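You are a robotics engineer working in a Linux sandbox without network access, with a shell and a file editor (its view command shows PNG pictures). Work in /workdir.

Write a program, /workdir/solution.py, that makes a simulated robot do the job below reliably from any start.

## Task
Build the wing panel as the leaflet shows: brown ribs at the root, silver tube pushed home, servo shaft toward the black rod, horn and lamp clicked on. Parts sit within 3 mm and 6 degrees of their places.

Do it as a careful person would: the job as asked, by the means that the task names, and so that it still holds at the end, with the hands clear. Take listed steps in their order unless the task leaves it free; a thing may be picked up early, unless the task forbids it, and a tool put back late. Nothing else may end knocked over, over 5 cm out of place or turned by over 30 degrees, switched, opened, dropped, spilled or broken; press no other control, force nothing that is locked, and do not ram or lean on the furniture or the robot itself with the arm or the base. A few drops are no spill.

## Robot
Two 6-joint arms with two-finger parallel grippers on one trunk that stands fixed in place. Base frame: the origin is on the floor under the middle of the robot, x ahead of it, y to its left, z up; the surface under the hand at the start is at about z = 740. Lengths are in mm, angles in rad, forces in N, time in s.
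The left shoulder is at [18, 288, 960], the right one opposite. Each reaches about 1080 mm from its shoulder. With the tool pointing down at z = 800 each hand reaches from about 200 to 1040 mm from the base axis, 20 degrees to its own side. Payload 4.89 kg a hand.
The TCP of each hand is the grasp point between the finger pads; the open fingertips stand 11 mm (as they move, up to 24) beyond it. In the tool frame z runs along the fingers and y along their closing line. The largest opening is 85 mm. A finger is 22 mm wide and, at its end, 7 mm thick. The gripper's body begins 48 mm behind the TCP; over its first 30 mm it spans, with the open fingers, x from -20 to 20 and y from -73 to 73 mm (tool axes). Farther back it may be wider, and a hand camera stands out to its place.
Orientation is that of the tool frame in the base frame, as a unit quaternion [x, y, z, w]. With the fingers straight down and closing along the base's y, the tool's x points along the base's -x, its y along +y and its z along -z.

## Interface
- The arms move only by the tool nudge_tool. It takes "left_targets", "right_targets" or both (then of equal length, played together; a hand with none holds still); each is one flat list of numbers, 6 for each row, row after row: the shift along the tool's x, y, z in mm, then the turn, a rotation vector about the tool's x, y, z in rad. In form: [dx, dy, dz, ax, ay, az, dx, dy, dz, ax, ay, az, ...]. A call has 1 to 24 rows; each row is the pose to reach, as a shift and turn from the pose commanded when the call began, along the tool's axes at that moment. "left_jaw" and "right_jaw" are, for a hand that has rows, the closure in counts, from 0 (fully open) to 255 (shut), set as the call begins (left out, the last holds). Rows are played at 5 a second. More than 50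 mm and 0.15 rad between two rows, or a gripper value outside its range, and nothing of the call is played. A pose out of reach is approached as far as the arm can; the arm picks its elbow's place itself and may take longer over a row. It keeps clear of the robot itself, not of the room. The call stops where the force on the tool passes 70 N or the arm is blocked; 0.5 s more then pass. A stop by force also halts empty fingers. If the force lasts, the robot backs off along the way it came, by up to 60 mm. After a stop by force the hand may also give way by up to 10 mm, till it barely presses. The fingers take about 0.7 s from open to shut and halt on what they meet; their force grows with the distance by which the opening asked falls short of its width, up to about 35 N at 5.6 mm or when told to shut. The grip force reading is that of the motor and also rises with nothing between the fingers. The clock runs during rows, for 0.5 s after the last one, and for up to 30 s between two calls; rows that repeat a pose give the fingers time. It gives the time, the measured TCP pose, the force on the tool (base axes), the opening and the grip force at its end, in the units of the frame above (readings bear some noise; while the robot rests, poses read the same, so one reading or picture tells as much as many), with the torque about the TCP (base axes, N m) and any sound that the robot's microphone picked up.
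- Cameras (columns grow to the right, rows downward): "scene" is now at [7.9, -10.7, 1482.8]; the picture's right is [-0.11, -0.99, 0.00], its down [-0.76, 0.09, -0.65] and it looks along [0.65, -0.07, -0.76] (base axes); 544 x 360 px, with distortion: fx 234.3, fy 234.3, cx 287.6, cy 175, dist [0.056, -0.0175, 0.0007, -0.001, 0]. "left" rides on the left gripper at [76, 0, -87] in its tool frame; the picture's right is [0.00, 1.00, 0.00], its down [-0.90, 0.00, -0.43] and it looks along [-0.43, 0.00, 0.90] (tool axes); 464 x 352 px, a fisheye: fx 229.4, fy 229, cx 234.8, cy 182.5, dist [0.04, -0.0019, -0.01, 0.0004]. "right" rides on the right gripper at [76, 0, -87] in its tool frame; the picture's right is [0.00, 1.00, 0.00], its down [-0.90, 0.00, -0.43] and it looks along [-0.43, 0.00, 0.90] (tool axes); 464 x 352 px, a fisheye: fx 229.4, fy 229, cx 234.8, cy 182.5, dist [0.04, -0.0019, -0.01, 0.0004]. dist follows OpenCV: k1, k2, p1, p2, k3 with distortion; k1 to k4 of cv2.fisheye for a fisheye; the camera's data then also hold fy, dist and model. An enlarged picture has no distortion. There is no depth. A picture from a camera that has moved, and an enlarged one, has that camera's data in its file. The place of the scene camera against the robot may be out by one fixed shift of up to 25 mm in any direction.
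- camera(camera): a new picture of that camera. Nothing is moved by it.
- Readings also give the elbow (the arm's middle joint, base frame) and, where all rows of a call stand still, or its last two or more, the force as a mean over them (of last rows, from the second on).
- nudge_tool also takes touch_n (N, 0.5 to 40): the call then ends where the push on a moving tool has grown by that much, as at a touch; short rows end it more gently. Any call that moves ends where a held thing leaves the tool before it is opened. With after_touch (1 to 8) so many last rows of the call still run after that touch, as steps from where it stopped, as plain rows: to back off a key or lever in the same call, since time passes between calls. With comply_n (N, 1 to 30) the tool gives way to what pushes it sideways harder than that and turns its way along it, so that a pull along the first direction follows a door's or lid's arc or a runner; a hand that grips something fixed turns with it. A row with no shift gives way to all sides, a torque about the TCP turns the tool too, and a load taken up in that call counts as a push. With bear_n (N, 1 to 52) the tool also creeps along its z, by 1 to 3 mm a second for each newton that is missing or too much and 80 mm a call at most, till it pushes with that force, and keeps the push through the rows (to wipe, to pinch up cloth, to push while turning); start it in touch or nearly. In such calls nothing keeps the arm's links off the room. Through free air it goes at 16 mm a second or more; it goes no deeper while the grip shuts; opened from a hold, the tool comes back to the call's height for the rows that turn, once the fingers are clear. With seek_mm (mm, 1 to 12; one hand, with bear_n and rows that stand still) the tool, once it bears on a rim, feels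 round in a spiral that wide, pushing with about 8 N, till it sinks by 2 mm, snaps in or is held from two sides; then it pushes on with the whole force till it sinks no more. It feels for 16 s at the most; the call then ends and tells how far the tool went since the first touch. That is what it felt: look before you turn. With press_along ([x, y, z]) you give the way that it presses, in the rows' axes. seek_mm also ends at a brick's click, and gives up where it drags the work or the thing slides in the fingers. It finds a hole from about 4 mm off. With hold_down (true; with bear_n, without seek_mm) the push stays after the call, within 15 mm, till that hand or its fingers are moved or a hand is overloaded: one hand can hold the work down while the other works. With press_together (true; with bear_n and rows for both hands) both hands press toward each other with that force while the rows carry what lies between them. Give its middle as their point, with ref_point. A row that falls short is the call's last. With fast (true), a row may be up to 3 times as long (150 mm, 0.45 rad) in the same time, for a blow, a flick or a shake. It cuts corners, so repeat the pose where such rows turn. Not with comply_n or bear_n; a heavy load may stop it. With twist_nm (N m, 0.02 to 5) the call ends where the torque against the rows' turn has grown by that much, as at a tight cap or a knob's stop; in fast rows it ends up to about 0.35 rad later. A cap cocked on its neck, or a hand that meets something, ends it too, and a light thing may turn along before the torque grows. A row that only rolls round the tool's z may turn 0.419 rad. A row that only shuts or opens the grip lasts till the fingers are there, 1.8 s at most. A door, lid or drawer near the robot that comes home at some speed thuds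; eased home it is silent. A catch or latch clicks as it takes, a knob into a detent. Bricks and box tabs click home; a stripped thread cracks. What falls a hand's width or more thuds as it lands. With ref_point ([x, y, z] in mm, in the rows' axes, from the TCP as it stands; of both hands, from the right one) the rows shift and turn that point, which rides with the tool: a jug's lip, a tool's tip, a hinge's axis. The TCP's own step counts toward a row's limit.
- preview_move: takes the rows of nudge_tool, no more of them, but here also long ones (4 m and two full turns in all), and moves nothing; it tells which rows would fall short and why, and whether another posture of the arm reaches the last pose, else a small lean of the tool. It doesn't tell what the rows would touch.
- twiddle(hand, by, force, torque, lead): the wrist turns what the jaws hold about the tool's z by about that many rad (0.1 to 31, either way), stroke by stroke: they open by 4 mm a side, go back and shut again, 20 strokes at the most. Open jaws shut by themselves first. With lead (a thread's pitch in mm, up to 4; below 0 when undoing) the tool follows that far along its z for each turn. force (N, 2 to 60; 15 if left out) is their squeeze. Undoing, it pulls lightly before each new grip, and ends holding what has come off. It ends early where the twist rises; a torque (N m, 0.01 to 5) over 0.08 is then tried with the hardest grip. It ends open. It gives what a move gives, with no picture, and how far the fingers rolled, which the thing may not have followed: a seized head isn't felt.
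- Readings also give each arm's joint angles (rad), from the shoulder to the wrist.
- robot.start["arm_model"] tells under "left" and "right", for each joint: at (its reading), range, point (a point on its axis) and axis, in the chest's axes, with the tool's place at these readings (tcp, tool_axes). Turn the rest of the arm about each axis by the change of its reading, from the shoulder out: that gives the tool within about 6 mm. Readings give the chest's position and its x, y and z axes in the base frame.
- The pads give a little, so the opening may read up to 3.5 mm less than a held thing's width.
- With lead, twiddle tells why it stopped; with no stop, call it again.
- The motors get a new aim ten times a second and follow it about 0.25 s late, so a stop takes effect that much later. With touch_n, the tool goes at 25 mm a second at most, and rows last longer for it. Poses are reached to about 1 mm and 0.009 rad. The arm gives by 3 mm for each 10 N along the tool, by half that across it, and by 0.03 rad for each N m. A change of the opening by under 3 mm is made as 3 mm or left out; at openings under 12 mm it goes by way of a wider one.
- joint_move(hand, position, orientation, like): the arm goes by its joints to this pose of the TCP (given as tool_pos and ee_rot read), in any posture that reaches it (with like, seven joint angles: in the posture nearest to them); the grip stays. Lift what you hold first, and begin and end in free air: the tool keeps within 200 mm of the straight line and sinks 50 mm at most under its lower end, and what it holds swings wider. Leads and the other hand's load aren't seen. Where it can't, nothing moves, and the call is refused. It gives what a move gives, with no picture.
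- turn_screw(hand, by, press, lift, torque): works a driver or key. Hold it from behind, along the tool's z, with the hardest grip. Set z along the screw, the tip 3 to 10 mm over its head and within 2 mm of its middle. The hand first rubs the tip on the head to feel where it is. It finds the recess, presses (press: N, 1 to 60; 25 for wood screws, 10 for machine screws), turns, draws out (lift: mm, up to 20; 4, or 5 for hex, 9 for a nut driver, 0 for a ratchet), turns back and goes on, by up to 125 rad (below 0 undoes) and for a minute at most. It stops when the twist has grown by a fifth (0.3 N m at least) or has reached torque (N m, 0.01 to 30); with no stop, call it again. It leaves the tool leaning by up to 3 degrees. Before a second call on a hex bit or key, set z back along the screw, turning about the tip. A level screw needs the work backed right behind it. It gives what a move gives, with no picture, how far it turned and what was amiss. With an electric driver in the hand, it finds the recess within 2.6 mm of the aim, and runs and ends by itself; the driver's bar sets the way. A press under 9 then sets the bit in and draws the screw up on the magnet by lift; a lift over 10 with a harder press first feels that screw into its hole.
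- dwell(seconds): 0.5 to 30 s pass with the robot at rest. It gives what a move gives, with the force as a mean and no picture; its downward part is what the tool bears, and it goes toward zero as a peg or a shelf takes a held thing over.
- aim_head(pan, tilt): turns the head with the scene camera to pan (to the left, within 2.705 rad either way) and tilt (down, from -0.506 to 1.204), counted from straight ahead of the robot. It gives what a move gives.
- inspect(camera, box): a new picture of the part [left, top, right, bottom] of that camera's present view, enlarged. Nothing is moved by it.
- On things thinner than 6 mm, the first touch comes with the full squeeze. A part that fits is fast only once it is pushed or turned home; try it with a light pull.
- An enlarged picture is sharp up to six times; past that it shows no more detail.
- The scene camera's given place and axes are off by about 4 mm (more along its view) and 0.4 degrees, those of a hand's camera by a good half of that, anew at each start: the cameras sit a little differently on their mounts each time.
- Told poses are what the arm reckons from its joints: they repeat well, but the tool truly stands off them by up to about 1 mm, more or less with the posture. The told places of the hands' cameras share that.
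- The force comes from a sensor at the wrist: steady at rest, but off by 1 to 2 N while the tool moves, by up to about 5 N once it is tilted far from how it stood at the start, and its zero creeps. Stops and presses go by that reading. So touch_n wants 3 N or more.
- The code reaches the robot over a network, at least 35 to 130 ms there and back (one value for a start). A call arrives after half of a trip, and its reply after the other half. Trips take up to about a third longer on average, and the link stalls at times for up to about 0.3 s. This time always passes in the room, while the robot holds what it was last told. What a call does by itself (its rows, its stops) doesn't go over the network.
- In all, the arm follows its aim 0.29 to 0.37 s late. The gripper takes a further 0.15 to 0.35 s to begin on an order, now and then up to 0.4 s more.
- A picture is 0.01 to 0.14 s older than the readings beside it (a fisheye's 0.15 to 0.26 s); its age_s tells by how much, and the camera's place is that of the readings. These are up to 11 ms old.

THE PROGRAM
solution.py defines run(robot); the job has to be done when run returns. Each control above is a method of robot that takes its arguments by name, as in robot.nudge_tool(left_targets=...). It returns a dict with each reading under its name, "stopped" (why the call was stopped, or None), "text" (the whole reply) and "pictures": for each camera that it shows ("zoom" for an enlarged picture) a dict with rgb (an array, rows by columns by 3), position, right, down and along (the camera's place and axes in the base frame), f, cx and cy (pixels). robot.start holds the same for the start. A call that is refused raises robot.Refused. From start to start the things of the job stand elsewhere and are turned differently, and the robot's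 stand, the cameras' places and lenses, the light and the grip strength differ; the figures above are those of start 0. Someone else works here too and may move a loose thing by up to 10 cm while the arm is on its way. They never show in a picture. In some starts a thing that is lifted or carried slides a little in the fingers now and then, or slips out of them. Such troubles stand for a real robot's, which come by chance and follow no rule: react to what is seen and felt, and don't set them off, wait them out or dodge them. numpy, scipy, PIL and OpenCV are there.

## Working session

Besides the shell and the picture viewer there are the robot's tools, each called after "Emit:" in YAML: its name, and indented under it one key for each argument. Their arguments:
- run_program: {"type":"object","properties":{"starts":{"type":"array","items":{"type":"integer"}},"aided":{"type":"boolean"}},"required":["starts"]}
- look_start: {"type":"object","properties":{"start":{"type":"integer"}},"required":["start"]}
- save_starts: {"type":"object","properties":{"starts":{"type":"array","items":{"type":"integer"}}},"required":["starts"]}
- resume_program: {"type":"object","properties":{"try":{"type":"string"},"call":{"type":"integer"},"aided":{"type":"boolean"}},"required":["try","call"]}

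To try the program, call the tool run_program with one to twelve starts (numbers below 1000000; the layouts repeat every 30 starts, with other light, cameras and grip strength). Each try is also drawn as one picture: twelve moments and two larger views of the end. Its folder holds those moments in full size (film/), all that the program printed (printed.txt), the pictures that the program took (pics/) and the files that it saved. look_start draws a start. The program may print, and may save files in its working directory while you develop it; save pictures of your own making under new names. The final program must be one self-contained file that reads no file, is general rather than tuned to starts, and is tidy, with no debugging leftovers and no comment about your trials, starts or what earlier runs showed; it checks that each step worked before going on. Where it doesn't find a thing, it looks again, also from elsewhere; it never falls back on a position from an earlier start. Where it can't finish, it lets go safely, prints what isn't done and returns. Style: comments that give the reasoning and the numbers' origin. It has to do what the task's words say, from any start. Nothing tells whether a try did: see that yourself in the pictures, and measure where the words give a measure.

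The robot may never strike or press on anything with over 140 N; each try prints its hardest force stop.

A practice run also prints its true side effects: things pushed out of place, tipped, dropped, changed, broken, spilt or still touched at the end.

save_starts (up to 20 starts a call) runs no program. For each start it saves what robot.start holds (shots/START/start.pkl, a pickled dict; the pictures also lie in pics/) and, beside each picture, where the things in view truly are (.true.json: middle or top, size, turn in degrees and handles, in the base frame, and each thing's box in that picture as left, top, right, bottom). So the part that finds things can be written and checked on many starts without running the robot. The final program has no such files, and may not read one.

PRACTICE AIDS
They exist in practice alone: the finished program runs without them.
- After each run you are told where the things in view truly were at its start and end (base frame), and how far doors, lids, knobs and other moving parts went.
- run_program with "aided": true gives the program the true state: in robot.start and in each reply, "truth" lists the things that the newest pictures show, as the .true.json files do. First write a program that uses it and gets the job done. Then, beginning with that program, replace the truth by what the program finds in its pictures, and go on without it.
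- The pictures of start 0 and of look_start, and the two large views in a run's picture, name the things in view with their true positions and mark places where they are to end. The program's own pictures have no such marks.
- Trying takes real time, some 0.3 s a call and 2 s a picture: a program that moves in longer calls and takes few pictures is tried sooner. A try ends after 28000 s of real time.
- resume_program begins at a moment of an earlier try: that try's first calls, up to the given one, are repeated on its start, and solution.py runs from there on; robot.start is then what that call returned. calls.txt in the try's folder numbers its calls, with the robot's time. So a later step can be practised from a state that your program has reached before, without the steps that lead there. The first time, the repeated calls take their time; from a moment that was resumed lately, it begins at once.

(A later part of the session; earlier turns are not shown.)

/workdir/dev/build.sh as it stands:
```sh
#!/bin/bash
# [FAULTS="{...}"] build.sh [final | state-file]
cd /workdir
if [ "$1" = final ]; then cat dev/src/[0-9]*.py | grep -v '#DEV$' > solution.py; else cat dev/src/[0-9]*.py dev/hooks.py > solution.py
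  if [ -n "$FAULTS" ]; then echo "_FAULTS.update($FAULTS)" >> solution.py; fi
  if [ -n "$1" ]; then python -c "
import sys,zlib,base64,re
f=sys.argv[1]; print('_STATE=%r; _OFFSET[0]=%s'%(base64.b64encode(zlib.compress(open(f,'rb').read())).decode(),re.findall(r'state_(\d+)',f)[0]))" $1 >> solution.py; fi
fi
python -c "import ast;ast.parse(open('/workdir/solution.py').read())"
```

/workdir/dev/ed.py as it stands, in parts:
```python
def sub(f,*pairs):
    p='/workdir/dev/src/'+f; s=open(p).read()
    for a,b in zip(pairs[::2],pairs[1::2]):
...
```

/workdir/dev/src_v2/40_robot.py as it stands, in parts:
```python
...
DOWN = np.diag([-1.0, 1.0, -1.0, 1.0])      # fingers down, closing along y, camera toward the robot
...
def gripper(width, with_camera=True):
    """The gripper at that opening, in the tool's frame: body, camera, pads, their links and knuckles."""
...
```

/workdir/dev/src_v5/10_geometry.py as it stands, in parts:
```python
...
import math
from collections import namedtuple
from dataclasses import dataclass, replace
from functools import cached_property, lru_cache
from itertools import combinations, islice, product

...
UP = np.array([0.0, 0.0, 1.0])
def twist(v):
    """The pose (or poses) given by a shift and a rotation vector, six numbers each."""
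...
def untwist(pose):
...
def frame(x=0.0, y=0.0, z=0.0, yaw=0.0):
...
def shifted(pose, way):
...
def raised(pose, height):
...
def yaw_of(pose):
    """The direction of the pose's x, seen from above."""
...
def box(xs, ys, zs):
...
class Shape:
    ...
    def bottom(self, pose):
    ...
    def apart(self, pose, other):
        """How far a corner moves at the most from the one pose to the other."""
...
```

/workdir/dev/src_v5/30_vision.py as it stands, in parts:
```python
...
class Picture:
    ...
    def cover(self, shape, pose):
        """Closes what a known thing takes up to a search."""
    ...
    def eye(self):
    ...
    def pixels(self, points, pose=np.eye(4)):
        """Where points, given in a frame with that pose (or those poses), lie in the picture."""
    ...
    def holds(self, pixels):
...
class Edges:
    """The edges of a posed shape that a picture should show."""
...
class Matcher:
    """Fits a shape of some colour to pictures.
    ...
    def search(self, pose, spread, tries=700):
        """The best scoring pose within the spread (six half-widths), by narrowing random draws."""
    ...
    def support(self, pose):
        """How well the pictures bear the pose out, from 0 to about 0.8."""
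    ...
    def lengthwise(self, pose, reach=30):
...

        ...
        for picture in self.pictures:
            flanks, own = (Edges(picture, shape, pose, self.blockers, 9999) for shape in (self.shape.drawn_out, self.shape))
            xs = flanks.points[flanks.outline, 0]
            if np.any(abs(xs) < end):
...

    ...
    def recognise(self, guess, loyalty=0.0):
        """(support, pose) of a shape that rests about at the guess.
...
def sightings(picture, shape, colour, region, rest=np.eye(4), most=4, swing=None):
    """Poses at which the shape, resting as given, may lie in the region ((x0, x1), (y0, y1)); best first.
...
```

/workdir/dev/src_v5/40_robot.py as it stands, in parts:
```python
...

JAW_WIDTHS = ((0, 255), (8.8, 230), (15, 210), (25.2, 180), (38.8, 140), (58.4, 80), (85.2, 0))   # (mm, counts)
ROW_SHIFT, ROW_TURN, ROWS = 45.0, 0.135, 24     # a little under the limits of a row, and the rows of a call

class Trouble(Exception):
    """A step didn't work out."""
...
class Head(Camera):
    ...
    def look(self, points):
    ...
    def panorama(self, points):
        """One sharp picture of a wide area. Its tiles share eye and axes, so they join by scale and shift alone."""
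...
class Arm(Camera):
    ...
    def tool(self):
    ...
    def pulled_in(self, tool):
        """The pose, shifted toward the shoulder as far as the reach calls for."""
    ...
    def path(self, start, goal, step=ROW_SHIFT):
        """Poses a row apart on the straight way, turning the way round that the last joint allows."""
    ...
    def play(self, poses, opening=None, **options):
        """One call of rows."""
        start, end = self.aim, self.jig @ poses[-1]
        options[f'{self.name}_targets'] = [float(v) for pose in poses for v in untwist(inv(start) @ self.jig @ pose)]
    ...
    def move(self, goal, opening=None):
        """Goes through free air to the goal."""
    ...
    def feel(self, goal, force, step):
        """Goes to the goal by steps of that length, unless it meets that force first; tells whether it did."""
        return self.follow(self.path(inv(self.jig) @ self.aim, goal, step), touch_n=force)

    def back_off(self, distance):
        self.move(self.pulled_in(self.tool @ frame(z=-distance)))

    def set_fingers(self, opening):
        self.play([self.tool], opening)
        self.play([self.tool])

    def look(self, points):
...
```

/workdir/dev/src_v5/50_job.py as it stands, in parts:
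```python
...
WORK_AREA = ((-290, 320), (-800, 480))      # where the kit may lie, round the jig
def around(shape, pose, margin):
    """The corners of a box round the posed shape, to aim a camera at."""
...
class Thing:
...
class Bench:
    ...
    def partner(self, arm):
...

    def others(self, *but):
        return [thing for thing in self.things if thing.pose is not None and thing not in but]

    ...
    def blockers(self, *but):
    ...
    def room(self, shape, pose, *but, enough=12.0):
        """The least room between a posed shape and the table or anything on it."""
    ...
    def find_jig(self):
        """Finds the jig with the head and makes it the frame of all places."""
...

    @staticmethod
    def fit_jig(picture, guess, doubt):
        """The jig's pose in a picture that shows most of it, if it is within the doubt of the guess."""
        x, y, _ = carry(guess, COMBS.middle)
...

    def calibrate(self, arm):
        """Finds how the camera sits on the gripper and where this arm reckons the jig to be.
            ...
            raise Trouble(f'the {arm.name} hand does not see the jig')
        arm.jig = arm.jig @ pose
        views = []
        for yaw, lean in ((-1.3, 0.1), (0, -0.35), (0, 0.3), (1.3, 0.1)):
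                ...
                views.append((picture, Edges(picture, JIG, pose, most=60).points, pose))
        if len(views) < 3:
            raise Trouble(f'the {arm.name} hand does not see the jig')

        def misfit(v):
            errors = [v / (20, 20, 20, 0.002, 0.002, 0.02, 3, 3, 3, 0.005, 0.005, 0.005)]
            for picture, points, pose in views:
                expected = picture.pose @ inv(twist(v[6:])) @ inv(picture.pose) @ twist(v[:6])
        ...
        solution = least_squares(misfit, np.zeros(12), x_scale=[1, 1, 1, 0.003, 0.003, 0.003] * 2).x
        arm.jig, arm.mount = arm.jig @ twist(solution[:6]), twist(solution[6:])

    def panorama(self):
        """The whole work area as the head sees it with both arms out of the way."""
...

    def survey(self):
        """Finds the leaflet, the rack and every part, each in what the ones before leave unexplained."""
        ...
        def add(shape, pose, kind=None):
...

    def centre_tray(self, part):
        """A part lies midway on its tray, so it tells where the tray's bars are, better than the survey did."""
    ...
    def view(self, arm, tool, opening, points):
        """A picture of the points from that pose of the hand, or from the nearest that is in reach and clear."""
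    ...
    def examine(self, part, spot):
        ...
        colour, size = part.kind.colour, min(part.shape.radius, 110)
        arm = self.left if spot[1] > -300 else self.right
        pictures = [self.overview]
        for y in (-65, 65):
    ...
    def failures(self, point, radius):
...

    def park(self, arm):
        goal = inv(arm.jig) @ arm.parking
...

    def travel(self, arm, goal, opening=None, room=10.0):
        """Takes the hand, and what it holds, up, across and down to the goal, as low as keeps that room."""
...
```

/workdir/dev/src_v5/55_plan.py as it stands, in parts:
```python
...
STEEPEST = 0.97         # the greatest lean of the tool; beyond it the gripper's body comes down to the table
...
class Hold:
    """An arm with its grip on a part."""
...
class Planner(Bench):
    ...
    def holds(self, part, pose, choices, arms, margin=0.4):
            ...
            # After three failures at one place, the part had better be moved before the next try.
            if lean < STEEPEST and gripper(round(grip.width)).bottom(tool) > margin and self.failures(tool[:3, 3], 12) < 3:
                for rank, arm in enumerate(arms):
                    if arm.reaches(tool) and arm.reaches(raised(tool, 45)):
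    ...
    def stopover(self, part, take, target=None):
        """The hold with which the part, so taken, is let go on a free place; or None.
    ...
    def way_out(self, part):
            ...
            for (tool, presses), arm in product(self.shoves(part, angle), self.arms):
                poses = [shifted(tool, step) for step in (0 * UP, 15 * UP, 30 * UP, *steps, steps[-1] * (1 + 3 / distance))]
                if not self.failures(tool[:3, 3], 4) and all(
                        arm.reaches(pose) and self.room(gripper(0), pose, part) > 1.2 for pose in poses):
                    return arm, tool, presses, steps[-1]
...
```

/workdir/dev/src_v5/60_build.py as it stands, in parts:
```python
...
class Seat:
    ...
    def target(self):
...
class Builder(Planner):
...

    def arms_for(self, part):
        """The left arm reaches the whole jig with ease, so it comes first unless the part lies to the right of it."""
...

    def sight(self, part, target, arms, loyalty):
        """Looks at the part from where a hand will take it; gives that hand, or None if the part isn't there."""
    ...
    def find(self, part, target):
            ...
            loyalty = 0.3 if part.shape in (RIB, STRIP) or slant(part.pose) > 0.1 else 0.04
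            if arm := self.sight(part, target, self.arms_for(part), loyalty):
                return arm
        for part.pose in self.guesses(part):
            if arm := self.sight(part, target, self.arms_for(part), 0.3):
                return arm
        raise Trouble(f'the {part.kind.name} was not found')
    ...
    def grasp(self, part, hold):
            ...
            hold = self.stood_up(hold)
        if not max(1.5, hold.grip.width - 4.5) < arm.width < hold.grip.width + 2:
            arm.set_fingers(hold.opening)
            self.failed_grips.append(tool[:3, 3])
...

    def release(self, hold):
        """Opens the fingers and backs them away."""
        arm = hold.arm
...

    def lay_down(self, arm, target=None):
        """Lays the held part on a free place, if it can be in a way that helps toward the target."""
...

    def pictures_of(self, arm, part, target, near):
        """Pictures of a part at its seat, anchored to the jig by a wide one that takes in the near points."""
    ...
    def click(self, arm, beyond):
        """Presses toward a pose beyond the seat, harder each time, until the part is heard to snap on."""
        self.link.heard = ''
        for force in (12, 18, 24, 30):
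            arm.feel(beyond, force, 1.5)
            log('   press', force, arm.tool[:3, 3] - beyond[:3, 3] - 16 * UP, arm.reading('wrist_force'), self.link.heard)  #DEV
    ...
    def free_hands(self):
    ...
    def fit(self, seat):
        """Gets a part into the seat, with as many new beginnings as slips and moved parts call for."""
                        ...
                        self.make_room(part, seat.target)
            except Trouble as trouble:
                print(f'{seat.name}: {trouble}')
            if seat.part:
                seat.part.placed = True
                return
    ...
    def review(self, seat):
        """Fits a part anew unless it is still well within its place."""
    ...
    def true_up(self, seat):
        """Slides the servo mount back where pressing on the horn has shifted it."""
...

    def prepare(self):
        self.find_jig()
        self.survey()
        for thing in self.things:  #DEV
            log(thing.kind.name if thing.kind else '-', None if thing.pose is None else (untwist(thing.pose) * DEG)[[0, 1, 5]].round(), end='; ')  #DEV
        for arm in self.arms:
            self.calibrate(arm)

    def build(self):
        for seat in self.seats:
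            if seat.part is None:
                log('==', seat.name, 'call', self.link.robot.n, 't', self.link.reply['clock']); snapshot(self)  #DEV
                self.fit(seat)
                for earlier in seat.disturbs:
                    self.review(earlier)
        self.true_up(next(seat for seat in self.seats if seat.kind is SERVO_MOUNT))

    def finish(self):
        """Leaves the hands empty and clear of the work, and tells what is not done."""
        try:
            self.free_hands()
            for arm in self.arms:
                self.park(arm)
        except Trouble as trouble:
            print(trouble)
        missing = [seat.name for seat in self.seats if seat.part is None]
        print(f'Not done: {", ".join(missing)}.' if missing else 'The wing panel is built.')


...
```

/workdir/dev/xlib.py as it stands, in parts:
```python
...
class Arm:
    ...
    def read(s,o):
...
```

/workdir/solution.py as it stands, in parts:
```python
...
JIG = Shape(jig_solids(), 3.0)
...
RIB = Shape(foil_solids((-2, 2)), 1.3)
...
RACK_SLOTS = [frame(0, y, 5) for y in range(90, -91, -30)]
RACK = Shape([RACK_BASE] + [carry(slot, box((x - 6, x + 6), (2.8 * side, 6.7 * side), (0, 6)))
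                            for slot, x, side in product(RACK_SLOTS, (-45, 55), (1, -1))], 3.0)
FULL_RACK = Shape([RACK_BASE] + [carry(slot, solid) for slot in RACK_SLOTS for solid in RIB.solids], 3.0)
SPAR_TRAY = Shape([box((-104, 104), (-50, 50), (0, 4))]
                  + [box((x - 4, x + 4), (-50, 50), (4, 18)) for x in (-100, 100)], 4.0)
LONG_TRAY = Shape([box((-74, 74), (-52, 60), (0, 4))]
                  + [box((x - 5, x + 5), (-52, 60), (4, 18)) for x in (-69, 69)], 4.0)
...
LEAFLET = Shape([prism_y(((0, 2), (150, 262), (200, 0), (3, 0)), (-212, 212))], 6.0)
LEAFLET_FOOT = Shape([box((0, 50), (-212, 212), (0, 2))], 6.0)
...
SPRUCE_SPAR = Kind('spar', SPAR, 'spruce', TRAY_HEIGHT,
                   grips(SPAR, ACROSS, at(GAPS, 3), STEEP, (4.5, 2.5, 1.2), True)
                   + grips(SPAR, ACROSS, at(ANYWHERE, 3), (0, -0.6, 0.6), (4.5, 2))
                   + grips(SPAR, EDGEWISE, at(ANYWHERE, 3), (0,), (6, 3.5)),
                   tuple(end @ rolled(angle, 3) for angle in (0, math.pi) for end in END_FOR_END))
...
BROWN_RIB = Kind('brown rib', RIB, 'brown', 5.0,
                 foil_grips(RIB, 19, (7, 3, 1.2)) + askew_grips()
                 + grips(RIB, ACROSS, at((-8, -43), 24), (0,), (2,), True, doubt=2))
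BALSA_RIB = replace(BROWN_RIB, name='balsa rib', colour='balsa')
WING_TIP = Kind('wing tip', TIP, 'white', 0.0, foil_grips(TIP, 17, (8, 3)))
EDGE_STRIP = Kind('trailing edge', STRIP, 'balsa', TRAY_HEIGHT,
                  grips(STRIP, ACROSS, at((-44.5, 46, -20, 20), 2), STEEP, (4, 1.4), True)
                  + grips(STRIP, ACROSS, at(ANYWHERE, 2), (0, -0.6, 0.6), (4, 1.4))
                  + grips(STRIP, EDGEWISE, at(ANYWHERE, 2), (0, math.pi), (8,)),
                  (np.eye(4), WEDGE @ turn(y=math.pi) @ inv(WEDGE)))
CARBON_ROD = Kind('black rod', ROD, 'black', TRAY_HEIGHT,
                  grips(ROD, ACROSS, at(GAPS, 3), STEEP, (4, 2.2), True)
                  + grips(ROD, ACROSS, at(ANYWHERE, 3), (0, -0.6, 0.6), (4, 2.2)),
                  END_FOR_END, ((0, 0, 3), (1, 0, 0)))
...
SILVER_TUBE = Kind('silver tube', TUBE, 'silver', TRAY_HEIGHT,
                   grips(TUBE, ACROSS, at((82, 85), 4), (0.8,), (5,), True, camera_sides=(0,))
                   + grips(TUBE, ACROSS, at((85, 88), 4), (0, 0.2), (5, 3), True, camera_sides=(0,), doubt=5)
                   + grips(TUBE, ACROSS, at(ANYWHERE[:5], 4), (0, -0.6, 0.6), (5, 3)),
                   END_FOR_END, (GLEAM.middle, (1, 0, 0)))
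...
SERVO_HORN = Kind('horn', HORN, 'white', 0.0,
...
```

```bash
cd /workdir; cat dev/ed.py; cat > /tmp/e1.py <<'EOF'
import sys; sys.path.insert(0,'/workdir/dev')
from ed import sub
S='/workdir/dev/src/'
sub(S+'10_geometry.py',
 'from itertools import combinations, islice, product','from itertools import chain, combinations, islice, product')
sub(S+'30_vision.py',
 '''            flanks, own = (Edges(picture, shape, pose, self.blockers, 9999) for shape in (self.shape.drawn_out, self.shape))
''','''            flanks, own = (Edges(picture, shape, pose, self.blockers, math.inf)
                           for shape in (self.shape.drawn_out, self.shape))
''')
sub(S+'40_robot.py',
 '''JAW_WIDTHS = ((0, 255), (8.8, 230), (15, 210), (25.2, 180), (38.8, 140), (58.4, 80), (85.2, 0))   # (mm, counts)
''','''# The opening that the empty gripper reads at each closure, as (mm, counts).
JAW_WIDTHS = ((0, 255), (8.8, 230), (15, 210), (25.2, 180), (38.8, 140), (58.4, 80), (85.2, 0))
''',
 '''        """Goes to the goal by steps of that length, unless it meets that force first; tells whether it did."""
''','''        """Goes to the goal by steps of that length, unless it meets that force first; tells whether it did.

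        The force reads up to 2 N off on the move, so a touch takes 3 to 5 N. A stop acts 0.3 s late, which is
        one and a half steps: the finer the work, the shorter they are."""
''',
 '''        """One call of rows."""
''','''        """One call of rows. Rows count from the commanded pose, so that is kept track of through stops."""
''',
 '''    def set_fingers(self, opening):
''','''    def set_fingers(self, opening):
        """The fingers begin late, so a second call waits for them."""
''')
sub(S+'50_job.py',
 ('    def calibrate(self, arm):','        arm.jig = arm.jig @ pose\n        views = []'),
 '''    def calibrate(self, arm, y):
        """Finds how the camera sits on the gripper and where this arm reckons the jig to be, from views of the jig
        round that y; tells whether they showed enough of it.

        Turning and leaning the hand between the views tells the two apart."""
        self.park(self.partner(arm))
        arm.move(frame(70, y, 250) @ DOWN, 20)
        pose = self.fit_jig(arm.look(around(JIG, np.eye(4), 40)), np.eye(4), 45)
        if pose is None:
            return False
''',
 '''        if len(views) < 3:
            raise Trouble(f'the {arm.name} hand does not see the jig')

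        def misfit(v):
''','''        if len(views) < 3:
            return False

        def misfit(v):
            # Each error is divided by its likely size: the jig's place, the camera's on its mount, a model's edge.
''',
 '''twist(solution[:6]), twist(solution[6:])
''','''twist(solution[:6]), twist(solution[6:])
        return True
''',
 ('    def survey(self):','    def centre_tray(self, part):'),
 '''    def add(self, shape, pose, kind=None):
        self.things.append(Thing(shape, pose, kind))
        if pose is not None:
            self.overview.cover(shape, pose)
        return self.things[-1]

    def locate(self, picture, shape, colour, height):
        """The pose of a shape that is laid out at that height, anywhere in the picture; or None."""
        fits = [Matcher([picture], shape, colour, self.blockers()).recognise(guess, 0.03)
                for guess in sightings(picture, shape, colour, WORK_AREA, frame(z=height), 3)]
        fits = [(seen, pose) for seen, pose in fits if seen > 0.2 and self.room(shape, raised(pose, 1)) > -1]
        return max(fits, key=lambda fit: fit[0], default=(0, None))[1]

    def find_rack(self):
        """Finds the rack in the overview, or else from a hand high over the table. Its three darkest ribs are brown."""
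        views = (self.view(self.nearer_arms(y)[0], frame(40, y, 240) @ DOWN, 85,
                           box((-150, 250), (y - 200, y + 200), (0,)))
                 for y in range(WORK_AREA[1][0] + 150, WORK_AREA[1][1], 120))
        for picture in chain([self.overview], views):
            rack = self.locate(picture, FULL_RACK, 'wood', 0)
            if 'rack' in _FAULTS and picture is self.overview: rack = None  #DEV
            if rack is not None and picture.holds(picture.pixels(FULL_RACK.corners, rack)).all():
                self.add(RACK, rack)
                paleness = [Matcher([picture], RIB, 'balsa').support(rack @ slot) for slot in RACK_SLOTS]
                log('   rack', untwist(rack) * DEG, np.round(paleness, 2))  #DEV
                for slot, rank in zip(RACK_SLOTS, np.argsort(np.argsort(paleness))):
                    self.add(RIB, rack @ slot, BROWN_RIB if rank < 3 else BALSA_RIB)
                return
        raise Trouble('the rack of ribs was not found')

    def survey(self):
        """Finds the leaflet, the rack and every part, each in what the ones before leave unexplained.

        A part that doesn't show now is searched for when its turn comes."""
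        picture = self.panorama()
        picture.cover(JIG, np.eye(4))
        for foot in sightings(picture, LEAFLET_FOOT, 'paper', ((140, 420), (-500, 200)), most=1, swing=0.6):
            self.add(LEAFLET, Matcher([picture], LEAFLET, 'paper').search(foot, (25, 25, 0, 0, 0, 0.05)))
        self.find_rack()

        def add_part(kind):
            return self.add(kind.shape, self.locate(picture, kind.shape, kind.colour, kind.shelf), kind)

        for kinds, tray in (((SPRUCE_SPAR,) * 3, SPAR_TRAY), ((EDGE_STRIP, CARBON_ROD, SILVER_TUBE), LONG_TRAY)):
            parts = [add_part(kind) for kind in kinds]
            if all(part.pose is not None for part in parts):
                # The tray lies under the middle of its parts; the trailing edge shows which way round.
                x, y, _ = np.mean([part.pose[:3, 3] for part in parts], axis=0)
                self.add(tray, frame(x, y, 0, yaw_of(parts[0].pose)))
        for kind in (WING_TIP, SERVO_MOUNT, RED_LAMP, SERVO_HORN, AILERON_SERVO):
            add_part(kind)

''',
 '''    def others(self, *but):
''','''    def nearer_arms(self, y):
        """Both arms. The left one reaches the whole jig with ease, so it comes first unless y is to the right of it."""
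        return self.arms if y > -330 else self.arms[::-1]

    def others(self, *but):
''',
 '''        arm = self.left if spot[1] > -300 else self.right
''','''        arm = self.nearer_arms(spot[1])[0]
''')
sub(S+'55_plan.py',
 '''            if lean < STEEPEST and gripper(round(grip.width)).bottom(tool) > margin and self.failures(tool[:3, 3], 12) < 3:
''','''            if (lean < STEEPEST and gripper(round(grip.width)).bottom(tool) > margin
                    and self.failures(tool[:3, 3], 12) < 3):
''',
 '''                poses = [shifted(tool, step) for step in (0 * UP, 15 * UP, 30 * UP, *steps, steps[-1] * (1 + 3 / distance))]
''','''                poses = [shifted(tool, step)
                         for step in (0 * UP, 15 * UP, 30 * UP, *steps, steps[-1] * (1 + 3 / distance))]
''')
sub(S+'60_build.py',
 ('    def arms_for(self, part):','    def sight(self'),'',
 '''            if arm := self.sight(part, target, self.arms_for(part), loyalty):
''','''            if arm := self.sight(part, target, self.nearer_arms(part.pose[1, 3]), loyalty):
''',
 '''            if arm := self.sight(part, target, self.arms_for(part), 0.3):
''','''            if arm := self.sight(part, target, self.nearer_arms(part.pose[1, 3]), 0.3):
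''',
 '''        if not max(1.5, hold.grip.width - 4.5) < arm.width < hold.grip.width + 2:
''','''        # The pads give by up to 3.5 mm.
        if not max(1.5, hold.grip.width - 4.5) < arm.width < hold.grip.width + 2:
''',
 ('    def lay_down(self, arm, target=None):','    def pictures_of('),
 '''    def set_down(self, hold):
        """Lowers the held part toward the hold until it touches, and lets go."""
        part = hold.arm.held
        hold.arm.feel(hold.tool, 4, 2.5)
        self.release(hold)
        part.unsure = True

    def set_down_here(self, arm):
        self.set_down(Hold(arm, arm.grip, raised(arm.load, -arm.held.shape.bottom(arm.load))))

    def lay_down(self, arm, target=None):
        """Lays the held part on a free place, if it can be in a way that helps toward the target."""
        take = Hold(arm, arm.grip, arm.load)
        if hold := self.stopover(arm.held, take, target) or self.stopover(arm.held, take):
            log('   lay down', untwist(hold.pose) * DEG, 'call', self.link.robot.n)  #DEV
            self.travel(arm, raised(hold.tool, 25))
            self.set_down(hold)
        else:
            self.set_down_here(arm)

''',
 '''        """Presses toward a pose beyond the seat, harder each time, until the part is heard to snap on."""
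''','''        """Presses toward a pose beyond the seat, harder each time, until the part is heard to snap on.

        Push fits take up to 30 N; the least that will do spares the parts below."""
''',
 '''            except Trouble as trouble:
                print(f'{seat.name}: {trouble}')
            if seat.part:
''','''            except (Trouble, ValueError) as trouble:
                # A ValueError comes from a fit that its pictures have left with nothing to work on.
                if not isinstance(trouble, Trouble): import traceback; traceback.print_exc()  #DEV
                print(f'{seat.name}: {trouble}')
            if seat.part:
''',
 ('    def prepare(self):','        missing = [seat.name'),
 '''    def prepare(self):
        self.find_jig()
        for arm in self.arms:
            if not any(self.calibrate(arm, -170 + offset * arm.side) for offset in (100, 0, -100)):
                raise Trouble(f'the {arm.name} hand does not see the jig')
        self.survey()
        for thing in self.things:  #DEV
            log(thing.kind.name if thing.kind else '-', None if thing.pose is None else (untwist(thing.pose) * DEG)[[0, 1, 5]].round(), end='; ')  #DEV

    def build(self):
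        for seat in self.seats:
            if seat.part: continue  #DEV
            log('==', seat.name, 'call', self.link.robot.n, 't', self.link.reply['clock']); snapshot(self)  #DEV
            self.fit(seat)
            for earlier in seat.disturbs:
                self.review(earlier)
        self.true_up(next(seat for seat in self.seats if seat.kind is SERVO_MOUNT))

    def finish(self):
        """Leaves the hands empty and clear of the work, and tells what is not done."""
        with suppress(Trouble):
            self.free_hands()
        for arm in self.arms:
            with suppress(Trouble):
                if arm.held:
                    self.set_down_here(arm)
                self.park(arm)
''')
sub(S+'10_geometry.py','from collections import namedtuple\n','from collections import namedtuple\nfrom contextlib import suppress\n')
EOF
python /tmp/e1.py && dev/build.sh final && awk 'length>120{print FILENAME":"FNR": "length}' solution.py; python - <<'EOF'
import re,ast,collections
src=open('/workdir/solution.py').read(); t=ast.parse(src)
words=collections.Counter(re.findall(r'\w+',re.sub(r'""".*?"""|#.*?$','',src,flags=re.S|re.M)))
names=set()
for n in ast.walk(t):
    if isinstance(n,(ast.FunctionDef,ast.ClassDef)): names.add(n.name)
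    if isinstance(n,ast.Name) and isinstance(n.ctx,ast.Store): names.add(n.id)
    if isinstance(n,ast.Attribute) and isinstance(n.ctx,ast.Store): names.add(n.attr)
    if isinstance(n,ast.alias): names.add(n.asname or n.name)
    if isinstance(n,ast.arg): names.add(n.arg)
print([n for n in names if words[n]<2])
# per function unused locals / args
for f in ast.walk(t):
    if isinstance(f,ast.FunctionDef):
        st={n.id for n in ast.walk(f) if isinstance(n,ast.Name) and isinstance(n.ctx,ast.Store)}|{a.arg for a in f.args.args}
        ld={n.id for n in ast.walk(f) if isinstance(n,ast.Name) and isinstance(n.ctx,ast.Load)}
        u=st-ld-{'_'}
        if u: print(f.name,u)
for c in ('paper','silver','neutral','pale','wood','grey'): print(c,src.count("'"+c+"'"))
print(re.findall(r'\b(?:log|show|snapshot|DEG|_FAULTS)\b\(?',src))
EOF
wc solution.py
```

```text
def sub(f,*pairs):
    p='/workdir/dev/src/'+f; s=open(p).read()
    for a,b in zip(pairs[::2],pairs[1::2]):
        if isinstance(a,tuple):
            i=s.index(a[0]); j=s.index(a[1],i) if a[1] else len(s); s=s[:i]+b+s[j:]
        else:
            assert a in s,(f,a); s=s.replace(a,b)
    open(p,'w').write(s)
['__getattr__', '__len__', 'persistent_load', 'cls', '__new__', 'persistent_id']
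park {'self'}
release {'self'}
persistent_load {'s'}
persistent_id {'s'}
paper 3
silver 2
neutral 2
pale 2
wood 2
grey 3
['log(', 'log(', 'log(', 'log(', 'log(', 'log(', 'show', 'show', 'log(', 'DEG', 'DEG', 'show(', 'log(', 'log(', 'log(', 'log(', 'DEG', 'log(', 'DEG', 'log(', 'log(', 'log(', 'show(', 'log(', 'show(', 'log(', 'DEG', 'show(', 'log(', 'DEG', 'log(', 'log(', 'DEG', 'log(', 'log(', 'log(', 'DEG', 'log(', 'DEG', 'log(', 'DEG', 'log(', 'DEG', 'show(', 'log(', 'log(', 'DEG', 'log(', 'DEG', 'log(', 'log(', 'DEG', 'log(', 'log(', 'log(', 'DEG', 'log(', 'snapshot(', 'snapshot(', 'DEG', 'show(', 'log(', 'log', 'log', 'log(', '_FAULTS', '_FAULTS', '_FAULTS', '_FAULTS', '_FAULTS', '_FAULTS', '_FAULTS', '_FAULTS', '_FAULTS', 'log(', '_FAULTS', '_FAULTS', '_FAULTS']
  2539  16468 135924 solution.pyTraceback (most recent call last):
  File "/tmp/e1.py", line 4, in <module>
    sub(S+'10_geometry.py',
    ~~~^^^^^^^^^^^^^^^^^^^^
     'from itertools import combinations, islice, product','from itertools import chain, combinations, islice, product')
     ^^^^^^^^^^^^^^^^^^^^^^^^^^^^^^^^^^^^^^^^^^^^^^^^^^^^^^^^^^^^^^^^^^^^^^^^^^^^^^^^^^^^^^^^^^^^^^^^^^^^^^^^^^^^^^^^^^^
  File "/workdir/dev/ed.py", line 2, in sub
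    p='/workdir/dev/src/'+f; s=open(p).read()
                               ~~~~^^^
FileNotFoundError: [Errno 2] No such file or directory: '/workdir/dev/src//workdir/dev/src/10_geometry.py'
```

```bash
cd /workdir; sed -i "s#^S='/workdir/dev/src/'#S=''#" /tmp/e1.py; cat > dev/lint.py <<'EOF'
import re,ast,collections
src=open('/workdir/solution.py').read(); t=ast.parse(src)
words=collections.Counter(re.findall(r'\w+',re.sub(r'""".*?"""|#.*?$','',src,flags=re.S|re.M)))
names=set()
for n in ast.walk(t):
    if isinstance(n,(ast.FunctionDef,ast.ClassDef)): names.add(n.name)
    if isinstance(n,ast.Name) and isinstance(n.ctx,ast.Store): names.add(n.id)
    if isinstance(n,ast.Attribute) and isinstance(n.ctx,ast.Store): names.add(n.attr)
    if isinstance(n,ast.alias): names.add(n.asname or n.name)
    if isinstance(n,ast.arg): names.add(n.arg)
print('once:',[n for n in names if words[n]<2])
import builtins
print('undefined:',{n.id for n in ast.walk(t) if isinstance(n,ast.Name) and n.id not in names and not hasattr(builtins,n.id)}-{h.name for h in ast.walk(t) if isinstance(h,ast.ExceptHandler)})
for f in ast.walk(t):
    if isinstance(f,ast.FunctionDef):
        st={n.id for n in ast.walk(f) if isinstance(n,ast.Name) and isinstance(n.ctx,ast.Store)}|{a.arg for a in f.args.args}
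        ld={n.id for n in ast.walk(f) if isinstance(n,ast.Name) and isinstance(n.ctx,ast.Load)}
        u=st-ld-{'_'}
        if u: print(f.name,u)
print('dev:',re.findall(r'(?<![.\w])(?:log|show|snapshot|open)\(|DEG|_FAULTS|DEV',src))
for i,l in enumerate(src.splitlines(),1):
    if len(l)>120: print('long',i,len(l),l[:60])
EOF
python /tmp/e1.py && dev/build.sh final && python dev/lint.py; wc solution.py
```

```text
once: ['run', '__len__']
undefined: set()
park {'self'}
release {'self'}
dev: ['log(', 'log(', 'log(']
  2405  15810 126893 solution.py
```

```bash
cd /workdir; cat > /tmp/e2.py <<'EOF'
import sys,re; sys.path.insert(0,'/workdir/dev')
from ed import sub
sub('50_job.py',('    def park(self, arm):','    def travel(self'),'')
sub('40_robot.py','''    def set_fingers(self, opening):
''','''    def park(self):
        """Goes up clear of the work and then to the place for waiting."""
        goal = inv(self.jig) @ self.parking
        if norm((self.tool - goal)[:3, 3]) > 30:
            self.move(self.pulled_in(raised(self.tool, max(0, 130 - self.tool[2, 3]))))
            self.move(goal)

    def set_fingers(self, opening):
''')
sub('60_build.py','''    def release(self, hold):
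''','''    @staticmethod
    def release(hold):
''')
for f in ('50_job.py','55_plan.py','60_build.py'):
    p='/workdir/dev/src/'+f; s=open(p).read()
    s=s.replace('self.park(self.partner(arm))','self.partner(arm).park()')
    s=re.sub(r'self\.park\((\w+)\)',r'\1.park()',s); open(p,'w').write(s)
EOF
python /tmp/e2.py; dev/build.sh final; python dev/lint.py; grep -n "park" solution.py; FAULTS="{'rack':1,'all':0.2,'seed':11}" dev/build.sh
```

```text
once: ['run', '__len__']
undefined: set()
dev: ['log(', 'log(', 'log(']
1155:        self.parking = frame(480, 620 * self.side, 1080, 0.3 * self.side) @ DOWN
1292:    def park(self):
1294:        goal = inv(self.jig) @ self.parking
1386:            arm.park()
1418:        self.partner(arm).park()
1452:            arm.park()
1628:            self.partner(arm).park()
2095:            idle.park()
2236:            arm.park()
2394:                arm.park()
```

Emit:
run_program:
  starts: [8,9,11,2,5,7]
  aided: true

```text
start 8: the program ran to its end; ended at 1667 s after 1030 calls; force stops 0; side effects: none; picture: runs/045_start8/film.png
truly, at the start (base frame, mm): spruce spar middle [480.0, 103.0, 757.0], turned -93.0 degrees; spruce spar middle [514.0, 101.0, 757.0], turned -93.0 degrees; spruce spar middle [548.0, 99.0, 757.0], turned -93.0 degrees; plywood rib middle [753.0, -272.0, 759.0], turned -86.0 degrees; plywood rib middle [748.0, -182.0, 759.0], turned -86.0 degrees; plywood rib middle [757.0, -332.0, 759.0], turned -86.0 degrees; balsa rib middle [746.0, -152.0, 759.0], turned -86.0 degrees; balsa rib middle [751.0, -242.0, 759.0], turned -86.0 degrees; balsa rib middle [755.0, -302.0, 759.0], turned -86.0 degrees; balsa rib middle [750.0, -212.0, 759.0], turned -86.0 degrees;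 white wing tip middle [539.0, -228.0, 757.0], turned 74.0 degrees; carbon rod middle [693.0, 494.0, 757.0], turned 11.0 degrees; aluminium joiner tube middle [700.0, 459.0, 758.0], turned 11.0 degrees; trailing edge strip middle [685.0, 537.0, 756.0], turned 11.0 degrees; servo mount middle [483.0, 350.0, 747.0], turned 103.0 degrees; aileron servo middle [556.0, 312.0, 757.0], turned 65.0 degrees
truly, at the end (base frame, mm): spruce spar middle [728.0, 101.0, 787.0], turned -90.0 degrees; spruce spar middle [668.0, 101.0, 795.0], turned -90.0 degrees; spruce spar middle [668.0, 102.0, 773.0], turned -90.0 degrees; plywood rib middle [693.0, 220.0, 784.0], turned -90.0 degrees; plywood rib middle [693.0, 265.0, 784.0], turned -90.0 degrees; plywood rib middle [693.0, 175.0, 784.0], turned -90.0 degrees; balsa rib middle [694.0, -25.0, 784.0], turned -90.0 degrees; balsa rib middle [693.0, 85.0, 784.0], turned -90.0 degrees; balsa rib middle [693.0, 15.0, 784.0], turned -90.0 degrees; balsa rib middle [693.0, 130.0, 784.0], turned -90.0 degrees; white wing tip middle [693.0, -72.0, 787.0], turned -90.0 degrees; carbon rod middle [622.0, 102.0, 788.0], turned -90.0 degrees; aluminium joiner tube middle [690.0, 225.0, 783.0], turned 90.0 degrees; trailing edge strip middle [791.0, 109.0, 772.0], turned -90.0 degrees; servo mount middle [699.0, 50.0, 793.0], turned -90.0 degrees; aileron servo middle [699.0, 51.0, 797.0], turned 0.0 degrees
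rib 1: the brown rib slipped out of the fingers
rib 3: the brown rib slipped out of the fingers
rib 4: the balsa rib slipped out of the fingers
rib 7: the balsa rib slipped out of the fingers
wing tip: the wing tip slipped out of the fingers
The wing panel is built.
OFF: []

start 9: the program ran to its end; ended at 1389 s after 966 calls; force stops 0; side effects: none; picture: runs/045_start9/film.png
truly, at the start (base frame, mm): spruce spar middle [485.0, -36.0, 757.0], turned -89.0 degrees; spruce spar middle [519.0, -35.0, 757.0], turned -89.0 degrees; spruce spar middle [553.0, -34.0, 757.0], turned -89.0 degrees; plywood rib middle [730.0, -459.0, 759.0], turned -96.0 degrees; plywood rib middle [739.0, -369.0, 759.0], turned -96.0 degrees; plywood rib middle [723.0, -519.0, 759.0], turned -96.0 degrees; balsa rib middle [742.0, -339.0, 759.0], turned -96.0 degrees; balsa rib middle [733.0, -429.0, 759.0], turned -96.0 degrees; balsa rib middle [726.0, -489.0, 759.0], turned -96.0 degrees; balsa rib middle [736.0, -399.0, 759.0], turned -96.0 degrees; white wing tip middle [553.0, -576.0, 757.0], turned 158.0 degrees; carbon rod middle [772.0, 319.0, 757.0], turned 13.0 degrees; aluminium joiner tube middle [780.0, 284.0, 758.0], turned 13.0 degrees; trailing edge strip middle [762.0, 361.0, 756.0], turned 13.0 degrees; servo mount middle [696.0, 458.0, 747.0], turned -95.0 degrees; aileron servo middle [648.0, 224.0, 757.0], turned 147.0 degrees
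truly, at the end (base frame, mm): spruce spar middle [728.0, -49.0, 787.0], turned -90.0 degrees; spruce spar middle [668.0, -50.0, 795.0], turned 90.0 degrees; spruce spar middle [668.0, -48.0, 773.0], turned -90.0 degrees; plywood rib middle [692.0, 70.0, 784.0], turned -90.0 degrees; plywood rib middle [692.0, 115.0, 784.0], turned -90.0 degrees; plywood rib middle [692.0, 25.0, 784.0], turned -90.0 degrees; balsa rib middle [693.0, -20.0, 784.0], turned -90.0 degrees; balsa rib middle [693.0, -135.0, 784.0], turned -90.0 degrees; balsa rib middle [693.0, -175.0, 784.0], turned -90.0 degrees; balsa rib middle [693.0, -65.0, 784.0], turned -90.0 degrees; white wing tip middle [694.0, -222.0, 787.0], turned -90.0 degrees; carbon rod middle [622.0, -49.0, 788.0], turned -90.0 degrees; aluminium joiner tube middle [689.0, 76.0, 783.0], turned -90.0 degrees; trailing edge strip middle [791.0, -42.0, 772.0], turned -90.0 degrees; servo mount middle [699.0, -101.0, 793.0], turned -90.0 degrees; aileron servo middle [699.0, -101.0, 797.0], turned 0.0 degrees
rib 2: the brown rib slipped out of the fingers
rib 2: the fingers did not close on the brown rib
rib 5: the balsa rib slipped out of the fingers
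rib 5: the fingers did not close on the balsa rib
rib 6: the fingers did not close on the balsa rib
rib 6: the balsa rib slipped out of the fingers
front top spar: the spar slipped out of the fingers
The wing panel is built.
OFF: ['wing tip [1.9, 0.5, 0.5]']

start 11: the program ran to its end; ended at 1150 s after 828 calls; force stops 0; side effects: none; picture: runs/045_start11/film.png
truly, at the start (base frame, mm): spruce spar middle [535.0, 39.0, 757.0], turned -84.0 degrees; spruce spar middle [568.0, 43.0, 757.0], turned -84.0 degrees; spruce spar middle [602.0, 46.0, 757.0], turned -84.0 degrees; plywood rib middle [780.0, -385.0, 759.0], turned -115.0 degrees; plywood rib middle [819.0, -304.0, 759.0], turned -115.0 degrees; plywood rib middle [755.0, -439.0, 759.0], turned -115.0 degrees; balsa rib middle [831.0, -277.0, 759.0], turned -115.0 degrees; balsa rib middle [793.0, -358.0, 759.0], turned -115.0 degrees; balsa rib middle [767.0, -412.0, 759.0], turned -115.0 degrees; balsa rib middle [806.0, -331.0, 759.0], turned -115.0 degrees; white wing tip middle [610.0, -358.0, 757.0], turned -26.0 degrees; carbon rod middle [718.0, 421.0, 757.0], turned -11.0 degrees; aluminium joiner tube middle [711.0, 386.0, 758.0], turned -11.0 degrees; trailing edge strip middle [727.0, 463.0, 756.0], turned -11.0 degrees; servo mount middle [805.0, 286.0, 747.0], turned 100.0 degrees; aileron servo middle [724.0, 286.0, 757.0], turned 76.0 degrees
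truly, at the end (base frame, mm): spruce spar middle [778.0, 1.0, 787.0], turned -90.0 degrees; spruce spar middle [718.0, 1.0, 795.0], turned 90.0 degrees; spruce spar middle [718.0, 2.0, 773.0], turned -90.0 degrees; plywood rib middle [743.0, 120.0, 784.0], turned -90.0 degrees; plywood rib middle [743.0, 165.0, 784.0], turned -90.0 degrees; plywood rib middle [743.0, 75.0, 784.0], turned -90.0 degrees; balsa rib middle [743.0, 30.0, 784.0], turned -90.0 degrees; balsa rib middle [743.0, -85.0, 784.0], turned -90.0 degrees; balsa rib middle [743.0, -125.0, 784.0], turned -90.0 degrees; balsa rib middle [743.0, -15.0, 784.0], turned -90.0 degrees; white wing tip middle [744.0, -172.0, 787.0], turned -90.0 degrees; carbon rod middle [672.0, 1.0, 788.0], turned -90.0 degrees; aluminium joiner tube middle [739.0, 125.0, 783.0], turned -90.0 degrees; trailing edge strip middle [841.0, 8.0, 772.0], turned -90.0 degrees; servo mount middle [749.0, -50.0, 793.0], turned -90.0 degrees; aileron servo middle [749.0, -50.0, 797.0], turned 0.0 degrees
lower spar: the spar slipped out of the fingers
rib 5: the balsa rib slipped out of the fingers
front top spar: the spar slipped out of the fingers
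trailing edge: the trailing edge slipped out of the fingers
The wing panel is built.
OFF: ['silver tube [-2.3, 0.4, -1.3]']

start 2: the program ran to its end; ended at 1217 s after 684 calls; force stops 0; side effects: none; picture: runs/045_start2/film.png
truly, at the start (base frame, mm): spruce spar middle [494.0, -50.0, 757.0], turned -90.0 degrees; spruce spar middle [528.0, -50.0, 757.0], turned -90.0 degrees; spruce spar middle [562.0, -50.0, 757.0], turned -90.0 degrees; plywood rib middle [743.0, -448.0, 759.0], turned -84.0 degrees; plywood rib middle [733.0, -359.0, 759.0], turned -84.0 degrees; plywood rib middle [750.0, -508.0, 759.0], turned -84.0 degrees; balsa rib middle [730.0, -329.0, 759.0], turned -84.0 degrees; balsa rib middle [740.0, -418.0, 759.0], turned -84.0 degrees; balsa rib middle [747.0, -478.0, 759.0], turned -84.0 degrees; balsa rib middle [737.0, -389.0, 759.0], turned -84.0 degrees; white wing tip middle [549.0, -458.0, 757.0], turned -144.0 degrees; carbon rod middle [679.0, 343.0, 757.0], turned 0.0 degrees; aluminium joiner tube middle [679.0, 307.0, 758.0], turned 0.0 degrees; trailing edge strip middle [680.0, 386.0, 756.0], turned 0.0 degrees; servo mount middle [794.0, 193.0, 747.0], turned -23.0 degrees; aileron servo middle [657.0, 233.0, 757.0], turned 7.0 degrees
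truly, at the end (base frame, mm): spruce spar middle [494.0, -50.0, 757.0], turned -90.0 degrees; spruce spar middle [668.0, -48.0, 773.0], turned -90.0 degrees; spruce spar middle [587.0, -50.0, 745.0], turned -90.0 degrees; plywood rib middle [693.0, 115.0, 784.0], turned -90.0 degrees; plywood rib middle [738.0, -628.0, 742.0], turned -78.0 degrees; plywood rib middle [692.0, 70.0, 784.0], turned -90.0 degrees; balsa rib middle [889.0, -504.0, 754.0], turned 0.0 degrees; balsa rib middle [743.0, -423.0, 759.0], turned -83.0 degrees; balsa rib middle [750.0, -482.0, 759.0], turned -83.0 degrees; balsa rib middle [739.0, -393.0, 759.0], turned -83.0 degrees; white wing tip middle [549.0, -458.0, 757.0], turned -144.0 degrees; carbon rod middle [679.0, 343.0, 757.0], turned 0.0 degrees; aluminium joiner tube middle [679.0, 307.0, 758.0], turned 0.0 degrees; trailing edge strip middle [680.0, 386.0, 756.0], turned 0.0 degrees; servo mount middle [794.0, 193.0, 747.0], turned -23.0 degrees; aileron servo middle [657.0, 233.0, 757.0], turned 7.0 degrees
lower spar: the spar slipped out of the fingers
rib 1: the brown rib slipped out of the fingers
rib 1: the brown rib slipped out of the fingers
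rib 2: the brown rib slipped out of the fingers
rib 3: the fingers did not close on the brown rib
FAILED rib 3 
given up
Not done: rib 3, rib 4, rib 5, rib 6, rib 7, wing tip, front top spar, rear top spar, trailing edge, black rod, silver tube, servo mount, servo, lamp, horn.
OFF: []

start 5: the program ran to its end; ended at 1028 s after 717 calls; force stops 0; side effects: none; picture: runs/045_start5/film.png
truly, at the start (base frame, mm): spruce spar middle [487.0, 120.0, 757.0], turned -90.0 degrees; spruce spar middle [521.0, 120.0, 757.0], turned -90.0 degrees; spruce spar middle [555.0, 119.0, 757.0], turned -90.0 degrees; plywood rib middle [740.0, -319.0, 759.0], turned -66.0 degrees; plywood rib middle [703.0, -237.0, 759.0], turned -66.0 degrees; plywood rib middle [765.0, -373.0, 759.0], turned -66.0 degrees; balsa rib middle [691.0, -209.0, 759.0], turned -66.0 degrees; balsa rib middle [728.0, -291.0, 759.0], turned -66.0 degrees; balsa rib middle [753.0, -346.0, 759.0], turned -66.0 degrees; balsa rib middle [716.0, -264.0, 759.0], turned -66.0 degrees; white wing tip middle [539.0, -311.0, 757.0], turned 5.0 degrees; carbon rod middle [753.0, 447.0, 757.0], turned 4.0 degrees; aluminium joiner tube middle [756.0, 411.0, 758.0], turned 4.0 degrees; trailing edge strip middle [751.0, 490.0, 756.0], turned 4.0 degrees; servo mount middle [840.0, 352.0, 747.0], turned -113.0 degrees; aileron servo middle [556.0, 358.0, 757.0], turned 26.0 degrees
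truly, at the end (base frame, mm): spruce spar middle [728.0, 101.0, 787.0], turned -90.0 degrees; spruce spar middle [668.0, 101.0, 795.0], turned -90.0 degrees; spruce spar middle [668.0, 102.0, 773.0], turned -90.0 degrees; plywood rib middle [693.0, 220.0, 784.0], turned -90.0 degrees; plywood rib middle [693.0, 265.0, 784.0], turned -90.0 degrees; plywood rib middle [693.0, 175.0, 784.0], turned -90.0 degrees; balsa rib middle [693.0, 130.0, 784.0], turned -90.0 degrees; balsa rib middle [693.0, 15.0, 784.0], turned -90.0 degrees; balsa rib middle [693.0, -25.0, 784.0], turned -90.0 degrees; balsa rib middle [693.0, 85.0, 784.0], turned -90.0 degrees; white wing tip middle [693.0, -72.0, 787.0], turned -90.0 degrees; carbon rod middle [622.0, 101.0, 788.0], turned 90.0 degrees; aluminium joiner tube middle [690.0, 225.0, 783.0], turned 90.0 degrees; trailing edge strip middle [792.0, 108.0, 772.0], turned -90.0 degrees; servo mount middle [699.0, 49.0, 793.0], turned -90.0 degrees; aileron servo middle [699.0, 49.0, 797.0], turned 0.0 degrees
rib 3: the brown rib slipped out of the fingers
black rod: the black rod slipped out of the fingers
The wing panel is built.
OFF: ['trailing edge [2.1, 0.1, -0.6]']

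start 7: the program ran to its end; ended at 1609 s after 1123 calls; force stops 0; side effects: none; picture: runs/045_start7/film.png
truly, at the start (base frame, mm): spruce spar middle [490.0, -26.0, 757.0], turned -95.0 degrees; spruce spar middle [523.0, -28.0, 757.0], turned -95.0 degrees; spruce spar middle [557.0, -31.0, 757.0], turned -95.0 degrees; plywood rib middle [832.0, -376.0, 759.0], turned -91.0 degrees; plywood rib middle [834.0, -286.0, 759.0], turned -91.0 degrees; plywood rib middle [831.0, -436.0, 759.0], turned -91.0 degrees; balsa rib middle [834.0, -256.0, 759.0], turned -91.0 degrees; balsa rib middle [833.0, -346.0, 759.0], turned -91.0 degrees; balsa rib middle [832.0, -406.0, 759.0], turned -91.0 degrees; balsa rib middle [833.0, -316.0, 759.0], turned -91.0 degrees; white wing tip middle [634.0, -368.0, 757.0], turned 144.0 degrees; carbon rod middle [705.0, 423.0, 757.0], turned 4.0 degrees; aluminium joiner tube middle [708.0, 388.0, 758.0], turned 4.0 degrees; trailing edge strip middle [703.0, 467.0, 756.0], turned 4.0 degrees; servo mount middle [754.0, 276.0, 747.0], turned -30.0 degrees; aileron servo middle [666.0, 252.0, 757.0], turned -19.0 degrees
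truly, at the end (base frame, mm): spruce spar middle [728.0, 1.0, 787.0], turned -90.0 degrees; spruce spar middle [668.0, 3.0, 795.0], turned -90.0 degrees; spruce spar middle [668.0, 2.0, 773.0], turned -90.0 degrees; plywood rib middle [693.0, 120.0, 784.0], turned -90.0 degrees; plywood rib middle [692.0, 166.0, 784.0], turned -90.0 degrees; plywood rib middle [693.0, 76.0, 784.0], turned -90.0 degrees; balsa rib middle [693.0, 30.0, 784.0], turned -90.0 degrees; balsa rib middle [693.0, -85.0, 784.0], turned -90.0 degrees; balsa rib middle [693.0, -125.0, 784.0], turned -90.0 degrees; balsa rib middle [693.0, -14.0, 784.0], turned -90.0 degrees; white wing tip middle [693.0, -172.0, 787.0], turned -90.0 degrees; carbon rod middle [622.0, 3.0, 788.0], turned -90.0 degrees; aluminium joiner tube middle [689.0, 126.0, 783.0], turned 90.0 degrees; trailing edge strip middle [791.0, 9.0, 772.0], turned -90.0 degrees; servo mount middle [698.0, -50.0, 793.0], turned -90.0 degrees; aileron servo middle [698.0, -51.0, 797.0], turned 0.0 degrees
wing tip: the wing tip slipped out of the fingers
rear top spar: the spar slipped out of the fingers
lamp: the lamp slipped out of the fingers
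horn: the horn slipped out of the fingers
horn: the fingers did not close on the horn
horn: the fingers cannot get at the horn
horn: the fingers cannot get at the horn
horn: the fingers cannot get at the horn
FAILED horn 
Not done: horn.
OFF: ['servo [-1.6, -1.6, 0.8]']
```

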